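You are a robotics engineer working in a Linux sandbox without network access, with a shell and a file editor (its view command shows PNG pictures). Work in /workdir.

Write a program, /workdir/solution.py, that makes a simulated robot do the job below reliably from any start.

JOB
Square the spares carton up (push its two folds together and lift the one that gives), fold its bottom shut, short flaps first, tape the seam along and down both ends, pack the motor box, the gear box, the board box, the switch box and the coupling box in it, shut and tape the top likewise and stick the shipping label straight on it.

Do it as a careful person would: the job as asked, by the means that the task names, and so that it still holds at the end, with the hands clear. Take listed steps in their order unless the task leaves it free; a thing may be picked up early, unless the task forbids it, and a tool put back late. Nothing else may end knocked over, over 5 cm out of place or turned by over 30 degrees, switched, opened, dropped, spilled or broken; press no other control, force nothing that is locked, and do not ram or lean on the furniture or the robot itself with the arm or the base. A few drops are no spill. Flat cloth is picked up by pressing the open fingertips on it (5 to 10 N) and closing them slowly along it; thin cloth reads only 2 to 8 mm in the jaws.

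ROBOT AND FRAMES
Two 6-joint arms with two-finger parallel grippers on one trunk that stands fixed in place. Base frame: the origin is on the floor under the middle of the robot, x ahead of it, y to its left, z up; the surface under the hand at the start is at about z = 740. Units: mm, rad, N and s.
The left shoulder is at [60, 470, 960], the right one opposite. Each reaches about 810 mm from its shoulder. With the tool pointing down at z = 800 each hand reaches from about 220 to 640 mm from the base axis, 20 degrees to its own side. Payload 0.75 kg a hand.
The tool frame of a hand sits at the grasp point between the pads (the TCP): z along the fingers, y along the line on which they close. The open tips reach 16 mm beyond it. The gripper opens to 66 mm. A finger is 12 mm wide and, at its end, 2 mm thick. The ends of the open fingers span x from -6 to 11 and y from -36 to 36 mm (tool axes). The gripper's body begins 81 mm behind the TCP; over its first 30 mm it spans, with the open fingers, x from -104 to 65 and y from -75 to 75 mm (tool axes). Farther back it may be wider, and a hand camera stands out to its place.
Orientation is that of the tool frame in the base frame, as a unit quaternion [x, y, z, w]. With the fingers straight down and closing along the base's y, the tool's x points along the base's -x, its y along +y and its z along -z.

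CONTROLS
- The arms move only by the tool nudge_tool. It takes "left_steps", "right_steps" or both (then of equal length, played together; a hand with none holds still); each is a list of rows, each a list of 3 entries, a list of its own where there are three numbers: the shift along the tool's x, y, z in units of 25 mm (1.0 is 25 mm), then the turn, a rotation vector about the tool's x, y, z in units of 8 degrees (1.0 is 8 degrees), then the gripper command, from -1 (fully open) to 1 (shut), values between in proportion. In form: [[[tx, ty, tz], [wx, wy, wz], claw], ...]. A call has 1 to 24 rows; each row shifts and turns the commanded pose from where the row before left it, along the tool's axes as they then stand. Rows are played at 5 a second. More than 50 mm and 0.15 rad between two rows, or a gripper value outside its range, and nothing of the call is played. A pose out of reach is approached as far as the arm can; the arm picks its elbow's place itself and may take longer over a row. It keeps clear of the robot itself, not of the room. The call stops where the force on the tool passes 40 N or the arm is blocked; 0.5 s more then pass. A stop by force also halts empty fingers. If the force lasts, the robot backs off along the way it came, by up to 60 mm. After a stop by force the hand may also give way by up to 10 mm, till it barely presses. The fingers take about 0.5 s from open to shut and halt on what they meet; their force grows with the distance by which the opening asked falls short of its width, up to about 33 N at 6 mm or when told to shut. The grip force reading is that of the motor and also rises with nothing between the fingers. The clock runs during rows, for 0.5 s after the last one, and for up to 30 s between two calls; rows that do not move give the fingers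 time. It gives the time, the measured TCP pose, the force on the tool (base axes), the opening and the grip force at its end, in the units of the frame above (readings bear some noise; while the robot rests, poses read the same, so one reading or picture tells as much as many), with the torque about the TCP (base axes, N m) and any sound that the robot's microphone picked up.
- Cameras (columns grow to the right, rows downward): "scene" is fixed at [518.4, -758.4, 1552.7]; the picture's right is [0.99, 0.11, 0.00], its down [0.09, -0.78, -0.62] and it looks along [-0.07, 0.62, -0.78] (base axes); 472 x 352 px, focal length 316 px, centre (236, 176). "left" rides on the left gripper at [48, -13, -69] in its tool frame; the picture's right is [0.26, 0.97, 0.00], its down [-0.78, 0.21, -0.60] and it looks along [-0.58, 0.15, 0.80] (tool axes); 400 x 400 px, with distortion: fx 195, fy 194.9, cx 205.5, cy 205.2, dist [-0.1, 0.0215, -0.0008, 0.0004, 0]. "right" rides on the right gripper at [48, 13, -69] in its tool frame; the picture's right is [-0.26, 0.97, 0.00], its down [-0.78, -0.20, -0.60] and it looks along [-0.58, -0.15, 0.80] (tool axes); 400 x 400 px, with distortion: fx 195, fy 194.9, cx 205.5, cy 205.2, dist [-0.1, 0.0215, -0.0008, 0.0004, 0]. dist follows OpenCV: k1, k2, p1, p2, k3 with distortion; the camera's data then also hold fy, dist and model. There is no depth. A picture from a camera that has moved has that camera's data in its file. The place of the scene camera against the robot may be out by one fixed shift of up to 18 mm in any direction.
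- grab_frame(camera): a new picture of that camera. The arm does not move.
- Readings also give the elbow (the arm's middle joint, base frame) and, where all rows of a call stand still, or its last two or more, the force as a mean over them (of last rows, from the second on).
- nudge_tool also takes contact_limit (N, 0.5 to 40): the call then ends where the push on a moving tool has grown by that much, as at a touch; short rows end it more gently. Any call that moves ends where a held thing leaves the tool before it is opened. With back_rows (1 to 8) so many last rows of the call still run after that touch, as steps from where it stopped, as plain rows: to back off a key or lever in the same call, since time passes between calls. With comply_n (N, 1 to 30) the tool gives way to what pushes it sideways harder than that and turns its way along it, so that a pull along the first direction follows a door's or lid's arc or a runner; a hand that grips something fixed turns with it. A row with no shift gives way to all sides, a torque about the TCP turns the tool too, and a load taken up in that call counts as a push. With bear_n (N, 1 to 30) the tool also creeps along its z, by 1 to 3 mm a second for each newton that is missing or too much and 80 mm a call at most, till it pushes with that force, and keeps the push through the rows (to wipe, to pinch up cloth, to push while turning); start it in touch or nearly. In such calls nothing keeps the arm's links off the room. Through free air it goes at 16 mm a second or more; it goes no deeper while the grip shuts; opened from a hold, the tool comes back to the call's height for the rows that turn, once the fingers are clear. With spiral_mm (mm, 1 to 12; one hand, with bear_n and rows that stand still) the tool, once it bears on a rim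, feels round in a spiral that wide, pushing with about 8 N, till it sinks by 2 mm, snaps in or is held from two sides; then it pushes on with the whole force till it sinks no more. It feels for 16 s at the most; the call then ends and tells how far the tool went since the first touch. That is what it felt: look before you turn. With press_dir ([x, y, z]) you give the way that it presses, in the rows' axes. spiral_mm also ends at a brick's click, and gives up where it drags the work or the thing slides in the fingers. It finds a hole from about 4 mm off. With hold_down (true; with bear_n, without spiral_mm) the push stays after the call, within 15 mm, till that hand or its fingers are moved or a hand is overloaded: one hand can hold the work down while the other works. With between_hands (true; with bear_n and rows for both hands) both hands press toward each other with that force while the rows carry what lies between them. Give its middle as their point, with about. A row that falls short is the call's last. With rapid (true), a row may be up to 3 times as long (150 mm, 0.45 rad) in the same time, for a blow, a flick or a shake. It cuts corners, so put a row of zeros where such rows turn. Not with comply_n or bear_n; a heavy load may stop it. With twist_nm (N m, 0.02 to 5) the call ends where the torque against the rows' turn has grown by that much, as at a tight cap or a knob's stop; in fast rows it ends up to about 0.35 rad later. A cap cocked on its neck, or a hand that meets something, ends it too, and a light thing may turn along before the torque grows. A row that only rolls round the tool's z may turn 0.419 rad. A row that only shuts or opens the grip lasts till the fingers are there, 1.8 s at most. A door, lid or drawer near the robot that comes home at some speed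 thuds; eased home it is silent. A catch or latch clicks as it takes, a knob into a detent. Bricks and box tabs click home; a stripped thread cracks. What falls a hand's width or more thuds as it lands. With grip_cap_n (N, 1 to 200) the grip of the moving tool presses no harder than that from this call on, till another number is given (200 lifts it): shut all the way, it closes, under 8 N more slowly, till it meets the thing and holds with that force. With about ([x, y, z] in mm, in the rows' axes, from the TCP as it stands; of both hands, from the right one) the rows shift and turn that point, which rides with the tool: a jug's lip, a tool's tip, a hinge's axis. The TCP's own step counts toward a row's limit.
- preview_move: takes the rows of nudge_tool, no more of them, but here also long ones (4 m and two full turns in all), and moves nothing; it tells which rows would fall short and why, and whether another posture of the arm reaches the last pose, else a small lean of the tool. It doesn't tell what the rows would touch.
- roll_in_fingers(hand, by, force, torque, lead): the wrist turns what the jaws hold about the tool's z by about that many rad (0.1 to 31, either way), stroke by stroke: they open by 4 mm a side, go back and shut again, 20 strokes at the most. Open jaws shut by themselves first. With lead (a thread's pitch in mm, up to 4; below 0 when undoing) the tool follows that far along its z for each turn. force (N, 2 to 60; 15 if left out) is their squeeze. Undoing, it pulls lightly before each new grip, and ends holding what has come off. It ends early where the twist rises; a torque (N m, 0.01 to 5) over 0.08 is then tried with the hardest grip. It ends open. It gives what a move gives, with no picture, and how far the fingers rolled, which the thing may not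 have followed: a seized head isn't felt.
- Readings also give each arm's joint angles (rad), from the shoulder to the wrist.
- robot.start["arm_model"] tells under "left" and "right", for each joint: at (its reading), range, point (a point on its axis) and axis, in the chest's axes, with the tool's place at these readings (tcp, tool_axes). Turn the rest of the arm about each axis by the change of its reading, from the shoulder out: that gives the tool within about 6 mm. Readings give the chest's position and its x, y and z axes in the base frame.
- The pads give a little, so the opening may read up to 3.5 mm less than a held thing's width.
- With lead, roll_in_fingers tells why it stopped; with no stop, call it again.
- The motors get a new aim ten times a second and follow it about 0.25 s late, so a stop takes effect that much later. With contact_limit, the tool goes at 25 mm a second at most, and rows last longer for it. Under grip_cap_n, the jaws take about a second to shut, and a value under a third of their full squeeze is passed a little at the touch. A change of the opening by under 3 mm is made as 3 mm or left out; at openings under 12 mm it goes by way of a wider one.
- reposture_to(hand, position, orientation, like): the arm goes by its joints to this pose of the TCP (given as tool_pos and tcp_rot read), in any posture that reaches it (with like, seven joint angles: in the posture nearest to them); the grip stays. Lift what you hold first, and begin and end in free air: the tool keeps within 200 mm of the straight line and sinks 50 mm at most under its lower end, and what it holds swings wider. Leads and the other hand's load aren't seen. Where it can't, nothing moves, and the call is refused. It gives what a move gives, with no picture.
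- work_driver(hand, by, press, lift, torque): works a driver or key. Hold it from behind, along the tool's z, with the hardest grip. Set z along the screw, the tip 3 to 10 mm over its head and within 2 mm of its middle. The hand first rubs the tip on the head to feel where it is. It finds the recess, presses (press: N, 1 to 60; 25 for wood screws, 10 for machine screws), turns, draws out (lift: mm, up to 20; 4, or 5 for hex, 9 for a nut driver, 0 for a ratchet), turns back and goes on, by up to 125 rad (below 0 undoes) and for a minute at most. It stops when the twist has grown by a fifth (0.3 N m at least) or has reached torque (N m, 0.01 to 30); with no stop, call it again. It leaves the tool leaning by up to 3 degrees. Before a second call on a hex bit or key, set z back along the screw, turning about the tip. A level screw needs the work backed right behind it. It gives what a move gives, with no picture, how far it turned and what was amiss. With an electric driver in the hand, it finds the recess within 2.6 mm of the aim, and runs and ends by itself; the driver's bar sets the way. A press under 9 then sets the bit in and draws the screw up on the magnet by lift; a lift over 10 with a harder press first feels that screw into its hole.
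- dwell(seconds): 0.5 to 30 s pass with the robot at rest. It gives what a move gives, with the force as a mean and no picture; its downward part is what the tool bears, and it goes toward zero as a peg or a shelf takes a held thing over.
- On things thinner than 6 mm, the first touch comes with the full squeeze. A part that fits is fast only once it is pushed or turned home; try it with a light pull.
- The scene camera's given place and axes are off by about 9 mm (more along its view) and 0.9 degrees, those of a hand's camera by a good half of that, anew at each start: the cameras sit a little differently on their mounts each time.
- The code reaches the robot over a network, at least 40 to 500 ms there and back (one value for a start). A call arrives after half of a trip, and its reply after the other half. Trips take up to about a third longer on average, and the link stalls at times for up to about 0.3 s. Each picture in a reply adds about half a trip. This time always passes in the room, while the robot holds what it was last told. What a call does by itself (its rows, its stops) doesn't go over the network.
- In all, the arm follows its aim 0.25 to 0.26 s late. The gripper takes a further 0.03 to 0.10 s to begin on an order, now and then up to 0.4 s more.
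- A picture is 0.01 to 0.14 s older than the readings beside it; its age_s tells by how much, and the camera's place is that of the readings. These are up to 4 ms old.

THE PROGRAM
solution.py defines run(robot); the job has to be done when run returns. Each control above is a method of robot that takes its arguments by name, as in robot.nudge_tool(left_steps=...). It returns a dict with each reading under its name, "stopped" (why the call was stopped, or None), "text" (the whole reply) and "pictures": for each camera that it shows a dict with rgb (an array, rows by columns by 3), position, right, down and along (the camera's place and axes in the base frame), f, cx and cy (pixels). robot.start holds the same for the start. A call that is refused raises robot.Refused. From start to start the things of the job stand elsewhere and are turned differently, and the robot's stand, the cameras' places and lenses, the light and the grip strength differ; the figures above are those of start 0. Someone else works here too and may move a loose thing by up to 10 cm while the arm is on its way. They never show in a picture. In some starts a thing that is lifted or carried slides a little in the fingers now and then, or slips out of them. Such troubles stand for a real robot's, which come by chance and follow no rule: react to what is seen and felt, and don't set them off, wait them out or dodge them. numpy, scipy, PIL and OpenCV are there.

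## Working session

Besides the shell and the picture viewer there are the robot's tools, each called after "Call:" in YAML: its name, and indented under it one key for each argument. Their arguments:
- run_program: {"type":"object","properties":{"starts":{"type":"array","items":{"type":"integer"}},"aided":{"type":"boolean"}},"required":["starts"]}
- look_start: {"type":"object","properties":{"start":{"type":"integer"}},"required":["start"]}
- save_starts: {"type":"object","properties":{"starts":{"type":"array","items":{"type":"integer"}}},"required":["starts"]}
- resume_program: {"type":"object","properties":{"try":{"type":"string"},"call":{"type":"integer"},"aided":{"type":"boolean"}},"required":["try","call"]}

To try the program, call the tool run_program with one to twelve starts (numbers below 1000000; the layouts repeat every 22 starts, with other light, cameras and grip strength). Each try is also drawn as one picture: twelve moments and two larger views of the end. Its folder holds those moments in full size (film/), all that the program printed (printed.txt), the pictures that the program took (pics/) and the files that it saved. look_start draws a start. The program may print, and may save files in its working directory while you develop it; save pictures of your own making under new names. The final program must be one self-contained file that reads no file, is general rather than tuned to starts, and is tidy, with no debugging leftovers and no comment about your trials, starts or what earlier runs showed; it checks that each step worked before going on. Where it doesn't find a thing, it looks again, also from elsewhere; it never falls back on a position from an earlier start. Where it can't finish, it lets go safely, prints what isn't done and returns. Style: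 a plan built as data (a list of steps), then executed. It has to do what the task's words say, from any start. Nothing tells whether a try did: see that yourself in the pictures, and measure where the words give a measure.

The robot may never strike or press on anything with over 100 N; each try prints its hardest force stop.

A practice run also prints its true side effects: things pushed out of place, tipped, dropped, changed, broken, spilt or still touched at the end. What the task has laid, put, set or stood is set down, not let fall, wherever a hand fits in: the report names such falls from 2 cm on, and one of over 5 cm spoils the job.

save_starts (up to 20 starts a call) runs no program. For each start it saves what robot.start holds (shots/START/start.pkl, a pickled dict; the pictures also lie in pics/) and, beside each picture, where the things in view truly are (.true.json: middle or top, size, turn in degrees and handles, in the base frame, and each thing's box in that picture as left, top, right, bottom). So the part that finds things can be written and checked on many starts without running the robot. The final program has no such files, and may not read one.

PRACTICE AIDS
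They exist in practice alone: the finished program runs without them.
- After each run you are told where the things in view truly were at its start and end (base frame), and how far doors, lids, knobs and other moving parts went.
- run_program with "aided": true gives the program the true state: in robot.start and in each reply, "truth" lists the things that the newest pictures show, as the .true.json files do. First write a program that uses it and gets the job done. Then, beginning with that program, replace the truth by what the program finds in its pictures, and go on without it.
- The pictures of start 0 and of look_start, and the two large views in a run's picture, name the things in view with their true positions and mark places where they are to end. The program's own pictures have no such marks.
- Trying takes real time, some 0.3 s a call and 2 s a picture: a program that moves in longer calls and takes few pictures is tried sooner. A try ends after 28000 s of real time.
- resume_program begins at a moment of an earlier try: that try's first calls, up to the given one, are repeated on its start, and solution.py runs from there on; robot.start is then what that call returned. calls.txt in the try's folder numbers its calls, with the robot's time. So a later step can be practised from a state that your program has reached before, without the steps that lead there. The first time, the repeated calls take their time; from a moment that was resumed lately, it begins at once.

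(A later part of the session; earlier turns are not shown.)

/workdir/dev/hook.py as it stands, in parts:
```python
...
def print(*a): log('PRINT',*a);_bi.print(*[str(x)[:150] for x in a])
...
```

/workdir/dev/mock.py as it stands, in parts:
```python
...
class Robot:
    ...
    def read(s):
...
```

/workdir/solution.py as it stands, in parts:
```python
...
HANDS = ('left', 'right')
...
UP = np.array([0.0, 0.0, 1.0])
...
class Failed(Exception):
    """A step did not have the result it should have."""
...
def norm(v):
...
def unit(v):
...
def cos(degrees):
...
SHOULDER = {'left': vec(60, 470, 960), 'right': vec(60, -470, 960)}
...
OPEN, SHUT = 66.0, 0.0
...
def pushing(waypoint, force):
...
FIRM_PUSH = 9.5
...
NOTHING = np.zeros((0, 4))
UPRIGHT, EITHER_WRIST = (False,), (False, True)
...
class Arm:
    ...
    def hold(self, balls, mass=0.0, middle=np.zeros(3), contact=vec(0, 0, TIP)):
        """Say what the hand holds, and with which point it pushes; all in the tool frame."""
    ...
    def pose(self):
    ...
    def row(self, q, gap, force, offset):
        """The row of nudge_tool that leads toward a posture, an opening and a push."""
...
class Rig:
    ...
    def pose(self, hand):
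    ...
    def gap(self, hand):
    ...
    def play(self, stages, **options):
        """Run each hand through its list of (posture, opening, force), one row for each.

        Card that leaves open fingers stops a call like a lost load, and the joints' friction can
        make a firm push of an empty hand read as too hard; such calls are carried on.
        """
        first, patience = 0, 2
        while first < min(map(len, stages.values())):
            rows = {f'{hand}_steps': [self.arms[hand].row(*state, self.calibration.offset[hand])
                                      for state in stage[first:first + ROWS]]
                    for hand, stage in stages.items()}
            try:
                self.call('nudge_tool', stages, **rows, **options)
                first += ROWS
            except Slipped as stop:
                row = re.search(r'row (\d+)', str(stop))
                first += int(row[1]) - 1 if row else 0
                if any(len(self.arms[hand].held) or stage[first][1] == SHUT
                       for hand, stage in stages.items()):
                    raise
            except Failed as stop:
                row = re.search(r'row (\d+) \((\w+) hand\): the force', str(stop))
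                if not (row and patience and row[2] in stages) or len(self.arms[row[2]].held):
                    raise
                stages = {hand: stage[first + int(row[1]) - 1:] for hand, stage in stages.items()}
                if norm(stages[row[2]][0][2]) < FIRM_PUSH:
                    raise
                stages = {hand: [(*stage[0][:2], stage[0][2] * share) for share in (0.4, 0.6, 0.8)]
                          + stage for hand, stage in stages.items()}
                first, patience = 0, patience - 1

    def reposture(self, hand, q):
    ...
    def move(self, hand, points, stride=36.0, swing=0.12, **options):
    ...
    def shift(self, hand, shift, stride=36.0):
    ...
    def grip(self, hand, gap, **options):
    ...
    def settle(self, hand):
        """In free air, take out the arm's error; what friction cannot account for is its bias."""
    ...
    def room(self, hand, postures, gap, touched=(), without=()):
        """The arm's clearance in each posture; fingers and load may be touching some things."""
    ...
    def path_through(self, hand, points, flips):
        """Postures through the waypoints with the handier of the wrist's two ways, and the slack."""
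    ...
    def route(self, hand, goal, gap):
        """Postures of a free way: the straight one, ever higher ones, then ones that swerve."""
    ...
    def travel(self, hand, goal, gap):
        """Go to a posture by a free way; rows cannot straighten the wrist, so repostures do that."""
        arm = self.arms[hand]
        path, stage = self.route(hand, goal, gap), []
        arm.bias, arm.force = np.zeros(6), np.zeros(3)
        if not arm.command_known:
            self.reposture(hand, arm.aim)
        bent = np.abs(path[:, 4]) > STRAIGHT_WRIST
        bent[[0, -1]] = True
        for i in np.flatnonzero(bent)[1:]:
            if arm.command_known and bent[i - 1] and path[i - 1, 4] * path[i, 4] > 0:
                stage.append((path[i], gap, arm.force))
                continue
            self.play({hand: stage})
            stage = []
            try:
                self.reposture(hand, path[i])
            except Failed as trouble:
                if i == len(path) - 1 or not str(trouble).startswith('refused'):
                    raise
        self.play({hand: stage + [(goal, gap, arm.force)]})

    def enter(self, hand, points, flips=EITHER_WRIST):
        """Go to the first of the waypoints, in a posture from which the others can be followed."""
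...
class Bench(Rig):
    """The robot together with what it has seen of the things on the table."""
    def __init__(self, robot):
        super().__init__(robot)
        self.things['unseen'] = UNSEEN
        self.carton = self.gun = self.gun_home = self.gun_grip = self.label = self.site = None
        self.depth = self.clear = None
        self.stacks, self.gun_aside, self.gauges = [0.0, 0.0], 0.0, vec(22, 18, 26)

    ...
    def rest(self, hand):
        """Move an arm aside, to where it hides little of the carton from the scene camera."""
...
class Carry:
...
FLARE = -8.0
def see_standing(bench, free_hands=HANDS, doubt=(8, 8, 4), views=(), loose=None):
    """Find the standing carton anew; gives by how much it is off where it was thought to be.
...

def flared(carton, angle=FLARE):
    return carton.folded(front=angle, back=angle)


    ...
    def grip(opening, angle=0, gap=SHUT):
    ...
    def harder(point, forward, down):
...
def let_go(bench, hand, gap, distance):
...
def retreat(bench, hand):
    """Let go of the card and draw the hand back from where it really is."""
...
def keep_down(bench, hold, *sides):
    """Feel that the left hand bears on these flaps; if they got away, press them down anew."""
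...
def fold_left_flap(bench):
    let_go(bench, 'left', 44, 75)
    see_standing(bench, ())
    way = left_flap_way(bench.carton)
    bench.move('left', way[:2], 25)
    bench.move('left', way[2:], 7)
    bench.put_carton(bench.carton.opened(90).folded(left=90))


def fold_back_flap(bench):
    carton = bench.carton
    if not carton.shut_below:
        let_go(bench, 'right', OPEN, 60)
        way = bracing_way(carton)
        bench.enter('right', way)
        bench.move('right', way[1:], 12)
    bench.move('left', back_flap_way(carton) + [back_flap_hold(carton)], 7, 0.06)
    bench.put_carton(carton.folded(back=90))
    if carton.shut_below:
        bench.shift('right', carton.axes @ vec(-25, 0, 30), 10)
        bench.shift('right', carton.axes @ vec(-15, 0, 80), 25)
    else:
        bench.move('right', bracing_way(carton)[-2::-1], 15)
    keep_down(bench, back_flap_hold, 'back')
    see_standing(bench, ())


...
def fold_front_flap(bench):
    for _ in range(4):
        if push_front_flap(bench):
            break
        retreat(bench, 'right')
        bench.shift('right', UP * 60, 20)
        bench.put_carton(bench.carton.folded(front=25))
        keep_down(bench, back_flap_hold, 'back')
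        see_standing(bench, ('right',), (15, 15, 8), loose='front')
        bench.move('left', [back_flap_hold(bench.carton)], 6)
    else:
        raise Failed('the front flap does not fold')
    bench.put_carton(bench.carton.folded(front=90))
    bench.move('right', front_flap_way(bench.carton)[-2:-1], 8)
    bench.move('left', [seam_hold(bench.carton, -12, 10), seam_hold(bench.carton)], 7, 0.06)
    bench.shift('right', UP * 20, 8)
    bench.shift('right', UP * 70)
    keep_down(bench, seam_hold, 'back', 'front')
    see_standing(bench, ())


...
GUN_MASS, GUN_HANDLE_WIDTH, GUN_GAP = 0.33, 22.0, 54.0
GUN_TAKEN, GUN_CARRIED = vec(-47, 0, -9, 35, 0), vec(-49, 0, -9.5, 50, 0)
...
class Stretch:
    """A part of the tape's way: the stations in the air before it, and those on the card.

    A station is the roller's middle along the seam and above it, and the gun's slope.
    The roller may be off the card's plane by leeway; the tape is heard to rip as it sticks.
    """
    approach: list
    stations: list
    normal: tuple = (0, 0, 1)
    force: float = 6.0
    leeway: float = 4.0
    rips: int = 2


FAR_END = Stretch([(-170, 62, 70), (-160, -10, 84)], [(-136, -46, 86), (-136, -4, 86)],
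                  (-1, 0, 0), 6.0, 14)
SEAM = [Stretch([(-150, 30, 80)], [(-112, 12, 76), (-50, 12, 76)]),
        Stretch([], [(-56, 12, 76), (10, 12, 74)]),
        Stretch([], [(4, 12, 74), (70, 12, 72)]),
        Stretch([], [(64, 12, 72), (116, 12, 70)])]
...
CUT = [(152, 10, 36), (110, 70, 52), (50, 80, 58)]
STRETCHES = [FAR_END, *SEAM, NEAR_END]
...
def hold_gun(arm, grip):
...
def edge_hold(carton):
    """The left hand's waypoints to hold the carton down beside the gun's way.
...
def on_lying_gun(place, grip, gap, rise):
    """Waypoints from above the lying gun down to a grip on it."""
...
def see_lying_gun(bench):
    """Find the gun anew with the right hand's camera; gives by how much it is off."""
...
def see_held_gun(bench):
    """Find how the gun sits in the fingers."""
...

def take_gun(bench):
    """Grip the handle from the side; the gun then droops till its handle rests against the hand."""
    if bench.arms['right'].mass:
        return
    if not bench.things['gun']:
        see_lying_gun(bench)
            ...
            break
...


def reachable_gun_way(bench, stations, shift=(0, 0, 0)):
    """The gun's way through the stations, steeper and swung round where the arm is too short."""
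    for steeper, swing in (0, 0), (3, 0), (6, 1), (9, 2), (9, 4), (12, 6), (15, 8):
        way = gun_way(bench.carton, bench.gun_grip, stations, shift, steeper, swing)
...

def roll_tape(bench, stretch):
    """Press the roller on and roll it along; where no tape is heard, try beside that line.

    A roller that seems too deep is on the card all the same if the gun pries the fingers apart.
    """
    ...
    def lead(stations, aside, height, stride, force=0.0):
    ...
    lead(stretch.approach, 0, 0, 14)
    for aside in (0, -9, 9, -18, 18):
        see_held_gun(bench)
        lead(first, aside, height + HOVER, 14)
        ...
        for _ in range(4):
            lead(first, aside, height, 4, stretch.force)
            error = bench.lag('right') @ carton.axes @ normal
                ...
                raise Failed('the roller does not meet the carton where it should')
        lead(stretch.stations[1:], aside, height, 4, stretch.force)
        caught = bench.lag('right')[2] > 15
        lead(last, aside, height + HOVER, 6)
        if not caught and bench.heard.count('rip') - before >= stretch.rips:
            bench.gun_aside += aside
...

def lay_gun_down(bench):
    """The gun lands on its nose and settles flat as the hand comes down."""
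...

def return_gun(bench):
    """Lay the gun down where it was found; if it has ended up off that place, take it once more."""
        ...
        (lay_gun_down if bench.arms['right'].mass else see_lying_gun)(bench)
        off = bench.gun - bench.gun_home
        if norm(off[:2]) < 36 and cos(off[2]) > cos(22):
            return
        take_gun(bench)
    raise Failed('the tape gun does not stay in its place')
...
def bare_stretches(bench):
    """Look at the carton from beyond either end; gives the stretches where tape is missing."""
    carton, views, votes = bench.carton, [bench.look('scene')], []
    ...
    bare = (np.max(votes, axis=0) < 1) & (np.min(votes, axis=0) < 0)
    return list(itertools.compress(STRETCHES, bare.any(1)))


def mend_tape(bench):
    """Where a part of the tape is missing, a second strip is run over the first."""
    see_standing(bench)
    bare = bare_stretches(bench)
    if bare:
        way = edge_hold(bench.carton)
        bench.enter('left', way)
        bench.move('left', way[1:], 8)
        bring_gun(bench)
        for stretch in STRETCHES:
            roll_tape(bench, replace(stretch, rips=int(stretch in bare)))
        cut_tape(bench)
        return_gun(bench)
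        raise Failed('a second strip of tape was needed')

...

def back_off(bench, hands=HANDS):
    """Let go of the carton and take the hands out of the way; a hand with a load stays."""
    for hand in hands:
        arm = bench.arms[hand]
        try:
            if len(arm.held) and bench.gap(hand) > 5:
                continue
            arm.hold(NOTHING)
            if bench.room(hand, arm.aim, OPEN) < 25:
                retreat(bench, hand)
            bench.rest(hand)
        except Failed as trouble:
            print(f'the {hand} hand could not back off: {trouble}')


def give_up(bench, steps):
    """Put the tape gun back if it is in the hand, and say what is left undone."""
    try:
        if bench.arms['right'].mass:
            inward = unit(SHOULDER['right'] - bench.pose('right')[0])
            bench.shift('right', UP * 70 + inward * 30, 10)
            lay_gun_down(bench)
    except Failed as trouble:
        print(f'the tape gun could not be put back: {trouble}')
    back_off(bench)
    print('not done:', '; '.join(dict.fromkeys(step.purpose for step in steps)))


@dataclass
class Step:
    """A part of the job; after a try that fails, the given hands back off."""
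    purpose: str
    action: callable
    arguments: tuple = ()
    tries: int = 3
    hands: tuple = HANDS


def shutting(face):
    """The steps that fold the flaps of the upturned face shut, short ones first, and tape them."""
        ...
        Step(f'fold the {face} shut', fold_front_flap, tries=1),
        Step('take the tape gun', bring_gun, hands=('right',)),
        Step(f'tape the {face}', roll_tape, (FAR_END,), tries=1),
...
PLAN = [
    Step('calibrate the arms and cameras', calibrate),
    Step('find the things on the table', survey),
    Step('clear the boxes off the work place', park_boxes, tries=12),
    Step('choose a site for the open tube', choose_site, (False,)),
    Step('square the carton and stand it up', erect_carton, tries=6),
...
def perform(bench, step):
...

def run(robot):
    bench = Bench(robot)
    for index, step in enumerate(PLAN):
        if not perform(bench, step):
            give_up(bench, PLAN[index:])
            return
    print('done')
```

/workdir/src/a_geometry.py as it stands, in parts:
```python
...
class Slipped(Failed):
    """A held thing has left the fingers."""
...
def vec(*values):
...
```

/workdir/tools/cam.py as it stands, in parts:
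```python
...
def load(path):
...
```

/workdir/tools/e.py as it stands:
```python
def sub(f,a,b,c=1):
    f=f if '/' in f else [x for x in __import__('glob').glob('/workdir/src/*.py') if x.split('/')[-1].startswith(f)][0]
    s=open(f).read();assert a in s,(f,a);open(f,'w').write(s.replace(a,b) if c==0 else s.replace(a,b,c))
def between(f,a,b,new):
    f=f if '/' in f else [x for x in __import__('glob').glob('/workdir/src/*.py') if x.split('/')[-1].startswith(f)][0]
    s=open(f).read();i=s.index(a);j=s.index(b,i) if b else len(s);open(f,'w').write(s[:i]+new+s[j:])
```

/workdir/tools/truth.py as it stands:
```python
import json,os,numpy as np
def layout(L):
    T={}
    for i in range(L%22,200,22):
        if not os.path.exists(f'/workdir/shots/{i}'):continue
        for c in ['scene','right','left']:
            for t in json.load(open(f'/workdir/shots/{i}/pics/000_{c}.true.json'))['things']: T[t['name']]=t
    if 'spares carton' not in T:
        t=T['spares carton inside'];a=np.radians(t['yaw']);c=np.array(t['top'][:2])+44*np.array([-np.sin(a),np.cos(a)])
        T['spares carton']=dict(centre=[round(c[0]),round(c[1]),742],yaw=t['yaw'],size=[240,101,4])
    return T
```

```bash
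cd /workdir; cp -r src keep/srcA; grep -n "\.hold(" src/*.py | grep -v NOTHING; cat > /tmp/p1.py <<'EOF'
import sys; sys.path.insert(0,'tools')
from e import sub, between
# --- play
sub('f_', """        make a firm push of an empty hand read as too hard; such calls are carried on.
        \"\"\"
        first, patience = 0, 2""", """        make a firm push of an empty hand read as too hard; such calls are carried on, ever gentler.
        \"\"\"
        first, reliefs = 0, [1.0, 0.8, 0.8, 0.8]""")
sub('f_', "if not (row and patience and row[2] in stages)", "if not (row and reliefs and row[2] in stages)")
sub('f_', """                if norm(stages[row[2]][0][2]) < FIRM_PUSH:
                    raise
                stages = {hand: [(*stage[0][:2], stage[0][2] * share) for share in (0.4, 0.6, 0.8)]
                          + stage for hand, stage in stages.items()}
                first, patience = 0, patience - 1
""", """                first, relief = 0, reliefs.pop(0)
                if relief == 1 and norm(stages[row[2]][0][2]) < FIRM_PUSH:
                    raise
                stages = {hand: [(*stage[0][:2], stage[0][2] * share) for share in (0.4, 0.6, 0.75)]
                          + [(q, gap, force * relief) for q, gap, force in stage]
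                          for hand, stage in stages.items()}
""")
sub('f_', """        \"\"\"Go to a posture by a free way; rows cannot straighten the wrist, so repostures do that.\"\"\"
        arm = self.arms[hand]
        path, stage = self.route(hand, goal, gap), []
""", """        \"\"\"Go to a posture by a free way, at half speed with a heavy load.

        Rows cannot straighten the wrist, so repostures do that.
        \"\"\"
        arm = self.arms[hand]
        path, stage = self.route(hand, goal, gap), []
        if arm.mass:
            path = np.insert(path, np.arange(1, len(path)), (path[:-1] + path[1:]) / 2, axis=0)
""")
sub('g_', "self.depth = self.clear = None", "self.depth = self.clear = self.rips_due = None")
# --- closing
sub('k_', """def flared(carton, angle=FLARE):""", """def see_held_carton(bench):
    \"\"\"Find the carton anew; if the hands that hold it hide it, it is still where they took hold.\"\"\"
    try:
        see_standing(bench, ())
    except Failed as trouble:
        print(f'going on by feel: {trouble}')


def flared(carton, angle=FLARE):""")
sub('k_', """    let_go(bench, 'left', 44, 75)
    see_standing(bench, ())""", """    let_go(bench, 'left', 44, 75)
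    see_held_carton(bench)""")
sub('k_', """    keep_down(bench, back_flap_hold, 'back')
    see_standing(bench, ())""", """    keep_down(bench, back_flap_hold, 'back')
    see_held_carton(bench)""")
sub('k_', """    keep_down(bench, seam_hold, 'back', 'front')
    see_standing(bench, ())""", """    keep_down(bench, seam_hold, 'back', 'front')
    see_held_carton(bench)
    bench.rips_due = np.full(len(STRETCHES), 2)""")
# --- taping
sub('l_', """    The roller may be off the card's plane by leeway; the tape is heard to rip as it sticks.
""", """    The roller may be off the card's plane by leeway.
""")
sub('l_', """    leeway: float = 4.0
    rips: int = 2
""", """    leeway: float = 4.0
""")
between('l_', "def take_gun(bench):", "def reachable_gun_way", '''def lifting_grips(bench):
    """The grips before and after the lift and its height; more upright where the arm is too short."""
    for less in (0, 15, 30, 45):
        taken, carried = (grip - (0, 0, 0, less, 0) for grip in (GUN_TAKEN, GUN_CARRIED))
        rise = 110 + less
        way = (on_lying_gun(bench.gun, taken, GUN_GAP, 90)
               + on_lying_gun(bench.gun, carried, SHUT, rise)[:1])
        if bench.path_through('right', way, UPRIGHT)[1] > -5:
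            return taken, carried, rise
    raise Failed('the tape gun lies out of reach')


def take_gun(bench):
    """Grip the handle from the side; the gun then droops till its handle rests against the hand."""
    if bench.arms['right'].mass:
        return
    if not bench.things['gun']:
        see_lying_gun(bench)
    last_seen = bench.gun
    for _ in range(3):
        taken, carried, rise = lifting_grips(bench)
        bench.enter('right', on_lying_gun(bench.gun, taken, GUN_GAP, 90), UPRIGHT)
        if see_lying_gun(bench) < 25:
            break
    if norm((bench.gun - last_seen) * (1, 1, 2)) > 30:
        bench.gun_home = bench.gun_home + bench.gun - last_seen
    bench.move('right', on_lying_gun(bench.gun, taken, GUN_GAP, 40), 10)
    bench.settle('right')
    bench.grip('right', SHUT)
    if abs(bench.gap('right') + 1 - GUN_HANDLE_WIDTH) > 4.5:
        raise Failed('the fingers did not close on the gun\\'s handle')
    bench.gun_grip, bench.gun_aside, bench.things['gun'] = GUN_CARRIED, 0.0, []
    bench.move('right', [pushing(on_lying_gun(bench.gun, taken, SHUT, 40)[0], UP * 3)], 5)
    hold_gun(bench.arms['right'], GUN_CARRIED)
    bench.move('right', on_lying_gun(bench.gun, carried, SHUT, rise)[:1], 10, 0.06)
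    see_held_gun(bench)
    if norm(bench.gun_grip[:3] - GUN_CARRIED[:3]) > 12:
        lay_gun_down(bench)
        raise Failed('the gun sat badly in the fingers')


''')
sub('l_', "(9, 4), (12, 6), (15, 8):", "(9, 4), (12, 6), (15, 8), (20, 10):")
sub('l_', '''def roll_tape(bench, stretch):
    """Press the roller on and roll it along; where no tape is heard, try beside that line.

''', '''def roll_tape(bench, stretch, rips):
    """Press the roller on and roll it along; True if the tape is heard to rip so often as it sticks.

    Where it is not, the roller tries beside that line, and harder.
''')
sub('l_', "    for aside in (0, -9, 9, -18, 18):\n", "    for aside, firmness in (0, 1), (-9, 1), (9, 1), (-18, 1), (18, 1), (0, 1.5):\n")
sub('l_', "lead(first, aside, height, 4, stretch.force)", "lead(first, aside, height, 4, stretch.force * firmness)")
sub('l_', "lead(stretch.stations[1:], aside, height, 4, stretch.force)", "lead(stretch.stations[1:], aside, height, 4, stretch.force * firmness)")
between('l_', "        if not caught and bench.heard", "def lay_gun_down", '''        if not caught and bench.heard.count('rip') - before >= rips:
            bench.gun_aside += aside
            return True
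    return False


def hold_by_edge(bench):
    """The left hand moves out of the gun's way."""
    way = edge_hold(bench.carton)
    if norm(bench.arms['left'].pose[0] - way[1][0]) > 5:
        bench.shift('left', UP * 25, 8)
        bench.move('left', way[:1], 20, 0.1)
    bench.move('left', way[1:], 8)


def run_strip(bench):
    """Run one strip up the far end, along the seam and down the near end, and cut it off.

    The left hand keeps the flaps shut till the tape holds them.
    """
    take_gun(bench)
    bench.enter('right', reachable_gun_way(bench, FAR_END.approach), UPRIGHT)
    for index, stretch in enumerate(STRETCHES):
        if stretch is SEAM[1]:
            if bench.rips_due[:index].max() > 1:
                raise Failed('the tape does not hold the flaps')
            hold_by_edge(bench)
        if roll_tape(bench, stretch, bench.rips_due[index]):
            bench.rips_due[index] = 0
    bench.move('right', reachable_gun_way(bench, CUT), 12, 0.06)
    bench.move('right', reachable_gun_way(bench, FAR_END.approach[:1]), 18, 0.06)


def tape_seam(bench):
    if bench.rips_due.any():
        run_strip(bench)
    bench.shift('left', UP * 40, 10)


''')
sub('l_', '''def return_gun(bench):''', '''def gun_is_home(bench):
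    off = bench.gun - bench.gun_home
    return bench.things['gun'] and norm(off[:2]) < 36 and cos(off[2]) > cos(22)


def return_gun(bench):''')
sub('l_', '''        off = bench.gun - bench.gun_home
        if norm(off[:2]) < 36 and cos(off[2]) > cos(22):
            return
''', '''        if gun_is_home(bench):
            return
''')
sub('l_', "gives the stretches where tape is missing.", "tells for each stretch if tape is missing.")
sub('l_', "    return list(itertools.compress(STRETCHES, bare.any(1)))", "    return bare.any(1)")
between('l_', "def mend_tape(bench):", None, '''def mend_tape(bench):
    """Where tape is seen to be missing, or was not heard to stick, a second strip is run over it."""
    if not gun_is_home(bench):
        return_gun(bench)
    see_standing(bench)
    bench.rips_due = np.maximum(bare_stretches(bench), bench.rips_due - 1)
    if bench.rips_due.any():
        way = edge_hold(bench.carton)
        bench.enter('left', way)
        bench.move('left', way[1:], 8)
        tape_seam(bench)
        return_gun(bench)
        raise Failed('a second strip of tape was needed')
''')
between('z_', "def back_off", "def shutting", '''def back_off(bench, hands=HANDS):
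    """Put the tape gun down, let go of the carton and move aside; a hand with another load stays."""
    for hand in hands:
        arm = bench.arms[hand]
        try:
            if arm.mass and bench.gap(hand) > 5:
                bench.shift(hand, UP * 70 + unit(SHOULDER[hand] - bench.pose(hand)[0]) * 30, 10)
                lay_gun_down(bench)
        except Failed as trouble:
            print(f'the tape gun could not be put down: {trouble}')
        try:
            if len(arm.held) and bench.gap(hand) > 5:
                continue
            arm.hold(NOTHING)
            if bench.room(hand, arm.aim, OPEN) < 25:
                retreat(bench, hand)
            bench.rest(hand)
        except Failed as trouble:
            print(f'the {hand} hand could not back off: {trouble}')


@dataclass
class Step:
    """A part of the job; after a try that fails, the given hands back off.

    The job goes on without a step that is not vital.
    """
    purpose: str
    action: callable
    arguments: tuple = ()
    tries: int = 3
    hands: tuple = HANDS
    vital: bool = True


''')
between('z_', "        Step('take the tape gun'", "    ]\n\n\nPLAN", '''        Step(f'tape the {face}', tape_seam, tries=5, hands=('right',)),
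        Step('put the tape gun back', return_gun, vital=False),
        Step(f'check the tape on the {face}', mend_tape, vital=False),
''')
between('z_', "def run(robot):", None, '''def run(robot):
    bench, undone = Bench(robot), []
    for index, step in enumerate(PLAN):
        if not perform(bench, step):
            undone.append(step)
            if step.vital or bench.arms['right'].mass:
                back_off(bench)
                undone += PLAN[index + 1:]
                break
    purposes = dict.fromkeys(step.purpose for step in undone)
    print('not done: ' + '; '.join(purposes) if purposes else 'done')
''')
EOF
python /tmp/p1.py && python dev/mk.py && diff keep/A.py solution.py | grep -c '^[<>]'; grep -n "bring_gun\|cut_tape\|give_up\|tape_near_end\|\.rips\b" solution.py dev/mock.py; python -m pyflakes solution.py; awk 'length>102' solution.py; cat dev/mock.py | head -80
```

```text
src/i_boxes.py:120:    arm.hold(np.insert(middle + ends, 3, np.hypot(*size[1:]) / 2 + 2, axis=1))
src/l_taping.py:59:    arm.hold(balls, GUN_MASS, origin + axes @ ROLL, origin + axes @ ROLLER)
src/o_label.py:127:    bench.arms[hand].hold(HANGING_LABEL)
3179 lines
196
        others = [part for other in {'feeder', *BOXES} - {name} for part in self.things.get(other, [])]
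                bench.shift(hand, UP * max(0, carry.place[0, 2] + carry.rise - bench.pose(hand)[0][2]))
    bench.see_carton(make, (*before.centre[:2], before.yaw, angle), (*doubt, spread), free_hands, views)
    openings = [] if carton.shut_below else [*np.linspace(carton.opening, 132, 7)[1:], 118, 104, square]
    return [pushing(carton.stroke('back', 90, 70 + along * slide, 45, tilt, gap, radius, -1), -UP * 13)
                                             (-14, 12, OPEN, 47), (0, -18, OPEN, 47), (-2, -20, 56, 48))]
    bench.move(hand, [drawn_back(here, 0, gap)] * 2 + [shifted(drawn_back(here, 70, gap), UP * 30)], 15)
"kinematic dry run: the robot goes where it is told, vision returns the guess"
import sys;sys.path.insert(0,'/workdir/dev')
import lib
from lib import *
from truth import layout
ALL=pickle.load(open('/tmp/all.pkl','rb'))
class Refused(Exception): pass
class Robot:
    Refused=Refused
    def __init__(s,st): s.start=pickle.load(open(f'/workdir/shots/{st}/start.pkl','rb'));s.t=0;s.n=0;s.rep=0
    def read(s):
        r=dict(s.start,time=s.t,stopped=None,text='',heard='rip rip');s.n+=1
        for h,a in s.b.arms.items():
            r[f'{h}_joint angles']=np.insert((a.aim-s.b.calibration.offset[h])*MIRROR[h],2,0).tolist();r[f'{h}_finger_gap']=max(a.gap,s.width.get(h,3))
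        return r
    width={}
    def nudge_tool(s,**k):
        n=max(len(v) for kk,v in k.items() if kk.endswith('steps'));s.t+=n*.2+.8
        for h,a in s.b.arms.items():
            if f'{h}_steps' in k:
                assert 1<=len(k[f'{h}_steps'])<=24
                d=norm(a.command[0]-a.pose[0])
                if d>55: print('   command',round(d),'off',h)
        return s.read()
    def reposture_to(s,**k): s.t+=2.2;s.rep+=1;return s.read()
    def grab_frame(s,**k): s.t+=.3;return s.read()
def see(s,make,guess,spread,*a,**k): s.put_carton(make(vec(*guess)));s.robot.t+=.5;return vec(*guess)
Bench.see_carton=see
Bench.see_box=lambda s,*a:True
Rig.look=lambda s,*c:None
_take=take_box
def take_box(b,h,n,c): b.robot.width={h:c.width-1};_take(b,h,n,c)
lib.take_box=take_box
_carry=carry_box
def carry_box(b,*a): _carry(b,*a);b.robot.width={}
lib.carry_box=carry_box
def _lg(b): b.robot.width={'right':21};return 0
lib.see_lying_gun=_lg;lib.see_held_gun=lambda b:hold_gun(b.arms['right'],b.gun_grip)
_ret=return_gun
def return_gun(b): _ret(b);b.robot.width={}
for _s in PLAN:
    if _s.action is _ret: _s.action=return_gun
lib.bare_stretches=lambda b:[b.peek(b.carton.at(s*120,0,0),130,h,unit(s*b.carton.axes[:,0]+unit((SHOULDER[h]-b.carton.at(s*120,0,0))*(1,1,0))),200) or print('peek',h,(b.arms[h].pose[0]-b.carton.at(s*120,0,0))@b.carton.axes) or b.rest(h) for h,s in zip(HANDS,(1,-1))] and []
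lib.see_fed_label=lib.see_laid_label=lambda b:None
def bench(st):
    r=Robot(st);b=r.b=Bench(r);b.__dict__.update(copy.deepcopy(ALL[st]));b.things.pop('unseen',None)
    c=layout(st)['spares carton'];b.put_carton(Carton.lying(*c['centre'][:2],c['yaw']+180,2));b.gun_home=b.gun
    for h in HANDS: b.rest(h)
    return b
if os.path.exists('/workdir/dev/mock2.py'): exec(open('/workdir/dev/mock2.py').read())
if __name__=='__main__':
  for st in map(int,sys.argv[1:]) if sys.argv[1:] else ALL:
    b=bench(st);out=[]
    for step in PLAN[2:]:
        t,c=b.robot.t,time.time()
        try: step.action(b,*step.arguments)
        except Failed as e:
            import traceback;out.append(f'FAILED {step.purpose}: {e} '+' '.join(f'{f.name}:{f.lineno}' for f in traceback.extract_tb(e.__traceback__)[1:]));break
        out.append('%s %.0f/%.0f'%(step.action.__name__[:5],b.robot.t-t,time.time()-c))
    print(st,*out,'| total %.0f calls %d rep %d'%(b.robot.t,b.robot.n,b.robot.rep))
python3.13: No module named pyflakes
```

```bash
cd /workdir; python - <<'EOF'
import sys; sys.path.insert(0,'tools')
from e import sub
sub('l_', "if bench.rips_due[:index].max() > 1:", "if bench.rips_due[index - 1] > 1:")
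s=open('dev/mock.py').read()
s=s.replace("for h,s in zip(HANDS,(1,-1))] and []","for h,s in zip(HANDS,(1,-1))] and np.zeros(6,bool)")
open('dev/mock.py','w').write(s)
EOF
python dev/mk.py; cat > /tmp/m2.py <<'EOF'
import sys;sys.argv=['x']
__name__='m'
exec(open('/workdir/dev/mock.py').read())
b=bench(5)
_rt=lib.roll_tape;cnt=[0]
def rt(bench,stretch,rips):
    cnt[0]+=1
    print('roll',cnt[0],STRETCHES.index(stretch),rips,round(bench.robot.t))
    if cnt[0]==1: bench.robot.width={};raise Slipped('test slip')
    if cnt[0]==5: raise Failed('test fail')
    if cnt[0]==9: return False
    return _rt(bench,stretch,rips)
lib.roll_tape=rt
for step in PLAN[2:14]:
    print(step.action.__name__,perform(b,step),round(b.robot.t),b.rips_due)
n=[0,0,0]
for x in (500,600,680):
  for y in (-600,-450,-300):
    row=''
    for yaw in range(0,360,30):
        b.gun=vec(x,y,yaw)
        try: row+=' %2d'%(35-lifting_grips(b)[0][3])
        except Failed: row+='  -'
    print(x,y,row)
print(b.gun_home)
EOF
(python /tmp/m2.py > /tmp/m2.out 2>&1 &) ; for s in 2 12 21; do (python dev/mock.py $s > /tmp/mk$s.out 2>&1 &); done; sleep 40; tail -n 3 /tmp/mk2.out /tmp/mk12.out /tmp/mk21.out; cat /tmp/m2.out
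```

```text
3179 lines
==> /tmp/mk2.out <==

==> /tmp/mk12.out <==

==> /tmp/mk21.out <==
```

```bash
cd /workdir; nproc; for i in $(seq 1 50); do pgrep -f "mock.py|m2.py" >/dev/null || break; sleep 1; done; tail -n 3 /tmp/mk2.out /tmp/mk12.out /tmp/mk21.out; cat /tmp/m2.out; ps aux | grep -c "mock.py"
```

```text
2
==> /tmp/mk2.out <==
peek left [122.1  -5.4  95.7]
peek right [-86.7  91.9  90.1]
2 park_ 196/2 choos 0/21 erect 52/1 flare 21/0 fold_ 47/0 fold_ 9/0 fold_ 25/0 fold_ 35/0 tape_ 103/1 retur 30/0 mend_ 19/0 choos 0/20 turn_ 51/1 flare 23/0 pack_ 32/0 pack_ 29/0 pack_ 31/0 pack_ 29/0 pack_ 29/0 fold_ 32/0 fold_ 9/0 fold_ 18/0 fold_ 36/0 tape_ 103/1 retur 29/0 mend_ 18/0 lay_l 50/1 press 52/1 | total 1117 calls 440 rep 4

==> /tmp/mk12.out <==
peek left [122.2  -4.   95.6]
peek right [-88.4  89.9  90.5]
12 park_ 161/3 choos 0/20 erect 74/37 flare 21/0 fold_ 44/0 fold_ 9/0 fold_ 24/0 fold_ 35/0 tape_ 103/0 retur 30/0 mend_ 18/0 choos 0/14 turn_ 50/0 flare 23/0 pack_ 35/0 pack_ 32/0 pack_ 30/0 pack_ 33/0 pack_ 31/0 fold_ 32/0 fold_ 9/0 fold_ 18/0 fold_ 36/0 tape_ 101/0 retur 29/0 mend_ 17/0 lay_l 54/1 press 50/0 | total 1109 calls 439 rep 6

==> /tmp/mk21.out <==
peek left [122.1  -5.6  95.7]
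peek right [-87.3  91.   90.4]
21 park_ 170/4 choos 0/28 erect 89/11 flare 22/0 fold_ 47/0 fold_ 9/0 fold_ 24/0 fold_ 35/0 tape_ 101/0 retur 29/0 mend_ 19/0 choos 0/26 turn_ 53/0 flare 24/0 pack_ 34/0 pack_ 32/0 pack_ 33/0 pack_ 32/0 pack_ 30/0 fold_ 33/0 fold_ 9/0 fold_ 18/0 fold_ 36/0 tape_ 102/0 retur 29/0 mend_ 18/0 lay_l 64/1 press 52/0 | total 1152 calls 446 rep 6
park_boxes True 202 None
choose_site True 202 None
erect_carton True 267 None
flare_long_flaps True 287 None
fold_right_flap True 332 None
fold_left_flap True 341 None
fold_back_flap True 365 None
   command 56 off left
   command 57 off left
fold_front_flap True 400 [2 2 2 2 2 2]
roll 1 0 2 429
trouble in "tape the bottom": test slip
roll 2 0 2 496
roll 3 1 2 506
roll 4 2 2 523
roll 5 3 2 532
trouble in "tape the bottom": test fail
roll 6 0 0 599
roll 7 1 0 609
roll 8 2 0 620
roll 9 3 2 628
roll 10 4 2 628
roll 11 5 2 637
tape_seam True 660 [0 0 0 2 0 0]
return_gun True 690 [0 0 0 2 0 0]
peek left [121.7 -11.2  95.7]
peek right [-83.9  93.7  90.9]
roll 12 0 0 745
roll 13 1 0 755
roll 14 2 0 766
roll 15 3 1 774
roll 16 4 0 783
roll 17 5 0 791
trouble in "check the tape on the bottom": a second strip of tape was needed
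peek left [121.7 -11.2  95.7]
peek right [-83.9  93.7  90.9]
mend_tape True 864 [0 0 0 0 0 0]
choose_site True 864 [0 0 0 0 0 0]
500 -600   0  0  0  0 15 30 30 15  0  0  0  0
500 -450   -  0  0  0  0 15 30 15  0  0  0  0
500 -300   0  0  0  0  0 30 30 30 30  0  0  0
600 -600   0  0  0  -  -  -  -  - 30  0  0  0
600 -450   -  0  0  0  -  -  -  - 45  0  0  0
600 -300   0  0  0  0  -  -  -  -  - 45  0  0
680 -600   0  0  -  -  -  -  -  -  -  -  0  0
680 -450   -  0  0  -  -  -  -  -  -  -  0  0
680 -300   0  0  0  -  -  -  -  -  -  -  -  0
[ 470.7 -647.    10.2]
1
```

```bash
cd /workdir; cp solution.py keep/B.py; cp -r src keep/srcB
```

```text
(no output)
```

Call:
run_program:
  starts: [92,93,94,95,96,97,98,99,100,101,102,103]

```text
start 92: the program ran to its end; ended at 1349 s after 805 calls; force stops 0; side effects: none; picture: runs/118_start92/film.png
truly, at the start (base frame, mm): motor box middle [366.0, 66.0, 763.0], turned -66.0 degrees; spares carton inside top [379.0, -215.0, 828.0], turned -82.0 degrees; gear box middle [658.0, -118.0, 756.0], turned -44.0 degrees; board box middle [392.0, 218.0, 751.0], turned -75.0 degrees; switch box middle [505.0, 132.0, 753.0], turned 95.0 degrees; coupling box middle [521.0, -26.0, 755.0], turned -32.0 degrees; shipping label middle [674.0, 164.0, 815.0], turned -112.0 degrees; spares carton left bottom flap middle [329.0, -186.0, 749.0], turned to 0.0 degrees (shut 90.0, open 0.0); spares carton front bottom flap middle [330.0, -222.0, 742.0], turned to 0.0 degrees (shut 90.0, open 0.0); spares carton left wall middle [419.0, -174.0, 749.0], turned to 2.0 degrees (shut 90.0, open 0.0); spares carton left top flap middle [508.0, -162.0, 749.0], turned to 0.0 degrees (shut 90.0, open 0.0); spares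 carton back bottom flap middle [353.0, -390.0, 752.0], turned to 0.0 degrees (shut 90.0, open 0.0); spares carton front top flap middle [516.0, -197.0, 742.0], turned to 0.0 degrees (shut 90.0, open 0.0); spares carton back wall middle [446.0, -377.0, 752.0], turned to 178.0 degrees (shut 90.0, open 0.0); spares carton back top flap middle [539.0, -365.0, 752.0], turned to 0.0 degrees (shut 90.0, open 0.0)
truly, at the end (base frame, mm): spares carton middle [516.0, -153.0, 792.0], turned -55.0 degrees; shipping label middle [408.0, -226.0, 845.0], turned -145.0 degrees; spares carton back top flap middle [412.0, -233.0, 843.0], turned to 90.0 degrees (shut 90.0, open 0.0); spares carton right top flap middle [490.0, -271.0, 839.0], turned to 89.7 degrees (shut 90.0, open 0.0); spares carton back wall middle [377.0, -258.0, 792.0], turned to 92.3 degrees (shut 90.0, open 0.0); spares carton right wall middle [516.0, -305.0, 792.0], turned to 87.8 degrees (shut 90.0, open 0.0); spares carton front top flap middle [480.0, -178.0, 843.0], turned to 90.0 degrees (shut 90.0, open 0.0); spares carton left top flap middle [402.0, -140.0, 839.0], turned to 89.7 degrees (shut 90.0, open 0.0); red tape gun middle [520.0, -598.0, 769.0], turned 10.0 degrees
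truly, parts that move: spares carton left bottom flap turns from 90 (shut) to 0 (open) degrees: 0 at the start, -3 to 99.8 on the way, 89.7 at the end; spares carton front bottom flap turns from 90 (shut) to 0 (open) degrees: 0 at the start, -7.6 to 90.3 on the way, 90 at the end; spares carton left wall turns from 90 (shut) to 0 (open) degrees: 2 at the start, 2 to 131.3 on the way, 87.8 at the end; spares carton left top flap turns from 90 (shut) to 0 (open) degrees: 0 at the start, -0.7 to 90 on the way, 89.7 at the end; spares carton back bottom flap turns from 90 (shut) to 0 (open) degrees: 0 at the start, -8.7 to 90.3 on the way, 90 at the end; spares carton front top flap turns from 90 (shut) to 0 (open) degrees: 0 at the start, -8.2 to 90.3 on the way, 90 at the end; spares carton back wall turns from 90 (shut) to 0 (open) degrees: 178 at the start, 48.7 to 178 on the way, 92.3 at the end; spares carton back top flap turns from 90 (shut) to 0 (open) degrees: 0 at the start, -7.4 to 90.3 on the way, 90 at the end
trouble in "clear the boxes off the work place": the fingers did not get round the motor box
trouble in "clear the boxes off the work place": the board box has been moved
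done

start 93: the program ran to its end; ended at 1428 s after 723 calls; force stops 0; side effects: none; picture: runs/118_start93/film.png
truly, at the start (base frame, mm): spares carton middle [447.0, -242.0, 742.0], turned -106.0 degrees; motor box middle [378.0, 45.0, 763.0], turned 163.0 degrees; spares carton inside top [404.0, -229.0, 828.0], turned -106.0 degrees; gear box middle [393.0, 168.0, 756.0], turned 165.0 degrees; board box middle [503.0, 128.0, 751.0], turned -76.0 degrees; switch box middle [461.0, -64.0, 753.0], turned 88.0 degrees; coupling box middle [549.0, -55.0, 755.0], turned -88.0 degrees; shipping label middle [633.0, 84.0, 815.0], turned -108.0 degrees; spares carton back wall middle [400.0, -405.0, 752.0], turned to 178.0 degrees (shut 90.0, open 0.0); spares carton left wall middle [457.0, -208.0, 749.0], turned to 2.0 degrees (shut 90.0, open 0.0); spares carton front top flap middle [537.0, -268.0, 742.0], turned to 0.0 degrees (shut 90.0, open 0.0); spares carton back top flap middle [490.0, -431.0, 752.0], turned to 0.0 degrees (shut 90.0, open 0.0); spares carton left top flap middle [543.0, -233.0, 749.0], turned to 0.0 degrees (shut 90.0, open 0.0); spares carton right wall middle [390.0, -439.0, 745.0], turned to 2.0 degrees (shut 90.0, open 0.0); spares carton front bottom flap middle [357.0, -216.0, 742.0], turned to 0.0 degrees (shut 90.0, open 0.0); spares carton right top flap middle [476.0, -464.0, 745.0], turned to -0.0 degrees (shut 90.0, open 0.0)
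truly, at the end (base frame, mm): spares carton middle [522.0, -149.0, 792.0], turned -54.0 degrees; shipping label middle [423.0, -231.0, 845.0], turned -143.0 degrees; spares carton back top flap middle [420.0, -230.0, 843.0], turned to 90.1 degrees (shut 90.0, open 0.0); spares carton right top flap middle [498.0, -267.0, 839.0], turned to 89.8 degrees (shut 90.0, open 0.0); spares carton back wall middle [385.0, -256.0, 792.0], turned to 92.3 degrees (shut 90.0, open 0.0); spares carton right wall middle [524.0, -301.0, 792.0], turned to 87.7 degrees (shut 90.0, open 0.0); spares carton front top flap middle [487.0, -174.0, 843.0], turned to 90.0 degrees (shut 90.0, open 0.0); spares carton left top flap middle [408.0, -137.0, 839.0], turned to 89.8 degrees (shut 90.0, open 0.0); red tape gun middle [472.0, -643.0, 769.0], turned 13.0 degrees
truly, parts that move: spares carton back wall turns from 90 (shut) to 0 (open) degrees: 178 at the start, 49.8 to 178 on the way, 92.3 at the end; spares carton left wall turns from 90 (shut) to 0 (open) degrees: 2 at the start, 2 to 130.2 on the way, 87.7 at the end; spares carton front top flap turns from 90 (shut) to 0 (open) degrees: 0 at the start, -8.1 to 90.3 on the way, 90 at the end; spares carton back top flap turns from 90 (shut) to 0 (open) degrees: 0 at the start, -7.7 to 90.3 on the way, 90.1 at the end; spares carton left top flap turns from 90 (shut) to 0 (open) degrees: 0 at the start, 0 to 96.7 on the way, 89.8 at the end; spares carton right wall turns from 90 (shut) to 0 (open) degrees: 2 at the start, 2 to 130.2 on the way, 87.7 at the end; spares carton front bottom flap turns from 90 (shut) to 0 (open) degrees: 0 at the start, -8.5 to 90.3 on the way, 90 at the end; spares carton right top flap turns from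 90 (shut) to 0 (open) degrees: -0 at the start, -1.5 to 98.6 on the way, 89.8 at the end
trouble in "clear the boxes off the work place": the coupling box was not where it had been
trouble in "clear the boxes off the work place": the coupling box was not where it had been
trouble in "clear the boxes off the work place": the motor box has been moved
trouble in "clear the boxes off the work place": the motor box has been moved
done

start 94: the program ran to its end; ended at 1626 s after 767 calls; force stops 0; side effects: none; picture: runs/118_start94/film.png
truly, at the start (base frame, mm): spares carton middle [367.0, -274.0, 742.0], turned -68.0 degrees; motor box middle [464.0, 137.0, 763.0], turned 17.0 degrees; spares carton inside top [325.0, -290.0, 828.0], turned -68.0 degrees; gear box middle [361.0, 129.0, 756.0], turned 3.0 degrees; board box middle [460.0, -44.0, 751.0], turned 165.0 degrees; switch box middle [473.0, 48.0, 753.0], turned 29.0 degrees; coupling box middle [667.0, -140.0, 755.0], turned -179.0 degrees; shipping label middle [585.0, 58.0, 815.0], turned -76.0 degrees; spares carton left wall middle [353.0, -241.0, 749.0], turned to 2.0 degrees (shut 90.0, open 0.0); spares carton left bottom flap middle [270.0, -275.0, 749.0], turned to 0.0 degrees (shut 90.0, open 0.0); spares carton front bottom flap middle [280.0, -309.0, 742.0], turned to 0.0 degrees (shut 90.0, open 0.0); spares carton left top flap middle [437.0, -207.0, 749.0], turned to 0.0 degrees (shut 90.0, open 0.0); spares carton front top flap middle [454.0, -238.0, 742.0], turned to 0.0 degrees (shut 90.0, open 0.0); spares carton back wall middle [430.0, -431.0, 752.0], turned to 178.0 degrees (shut 90.0, open 0.0); spares carton back bottom flap middle [343.0,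 -466.0, 752.0], turned to 0.0 degrees (shut 90.0, open 0.0); spares carton back top flap middle [517.0, -396.0, 752.0], turned to 0.0 degrees (shut 90.0, open 0.0)
truly, at the end (base frame, mm): spares carton middle [537.0, -152.0, 792.0], turned -55.0 degrees; shipping label middle [429.0, -228.0, 845.0], turned -144.0 degrees; red tape gun middle [467.0, -695.0, 769.0], turned 12.0 degrees
truly, parts that move: spares carton left wall turns from 90 (shut) to 0 (open) degrees: 2 at the start, 2 to 130 on the way, 88.1 at the end; spares carton left bottom flap turns from 90 (shut) to 0 (open) degrees: 0 at the start, -0.8 to 105.5 on the way, 89.7 at the end; spares carton front bottom flap turns from 90 (shut) to 0 (open) degrees: 0 at the start, -7.2 to 90.3 on the way, 90 at the end; spares carton left top flap turns from 90 (shut) to 0 (open) degrees: 0 at the start, -0.4 to 95.3 on the way, 89.7 at the end; spares carton front top flap turns from 90 (shut) to 0 (open) degrees: 0 at the start, -8.3 to 90.3 on the way, 89.9 at the end; spares carton back wall turns from 90 (shut) to 0 (open) degrees: 178 at the start, 50 to 178 on the way, 91.9 at the end; spares carton back bottom flap turns from 90 (shut) to 0 (open) degrees: 0 at the start, -8.2 to 90.3 on the way, 90 at the end; spares carton back top flap turns from 90 (shut) to 0 (open) degrees: 0 at the start, -7 to 90.3 on the way, 90 at the end
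done

start 95: the program ran to its end; ended at 1363 s after 741 calls; force stops 0; side effects: none; picture: runs/118_start95/film.png
truly, at the start (base frame, mm): spares carton middle [500.0, -209.0, 742.0], turned -68.0 degrees; motor box middle [347.0, 7.0, 763.0], turned -180.0 degrees; spares carton inside top [459.0, -225.0, 828.0], turned -68.0 degrees; gear box middle [379.0, 179.0, 756.0], turned 7.0 degrees; board box middle [525.0, 13.0, 751.0], turned 158.0 degrees; switch box middle [571.0, 102.0, 753.0], turned 21.0 degrees; coupling box middle [536.0, 269.0, 755.0], turned -164.0 degrees; shipping label middle [686.0, 144.0, 815.0], turned -87.0 degrees; spares carton left bottom flap middle [404.0, -209.0, 749.0], turned to 0.0 degrees (shut 90.0, open 0.0); spares carton front bottom flap middle [413.0, -243.0, 742.0], turned to 0.0 degrees (shut 90.0, open 0.0); spares carton left wall middle [487.0, -176.0, 749.0], turned to 2.0 degrees (shut 90.0, open 0.0); spares carton back bottom flap middle [476.0, -401.0, 752.0], turned to 0.0 degrees (shut 90.0, open 0.0); spares carton left top flap middle [571.0, -143.0, 749.0], turned to 0.0 degrees (shut 90.0, open 0.0); spares carton back wall middle [563.0, -367.0, 752.0], turned to 178.0 degrees (shut 90.0, open 0.0); spares carton front top flap middle [588.0, -174.0, 742.0], turned to 0.0 degrees (shut 90.0, open 0.0)
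truly, at the end (base frame, mm): spares carton middle [512.0, -163.0, 792.0], turned -57.0 degrees; shipping label middle [403.0, -234.0, 845.0], turned -146.0 degrees
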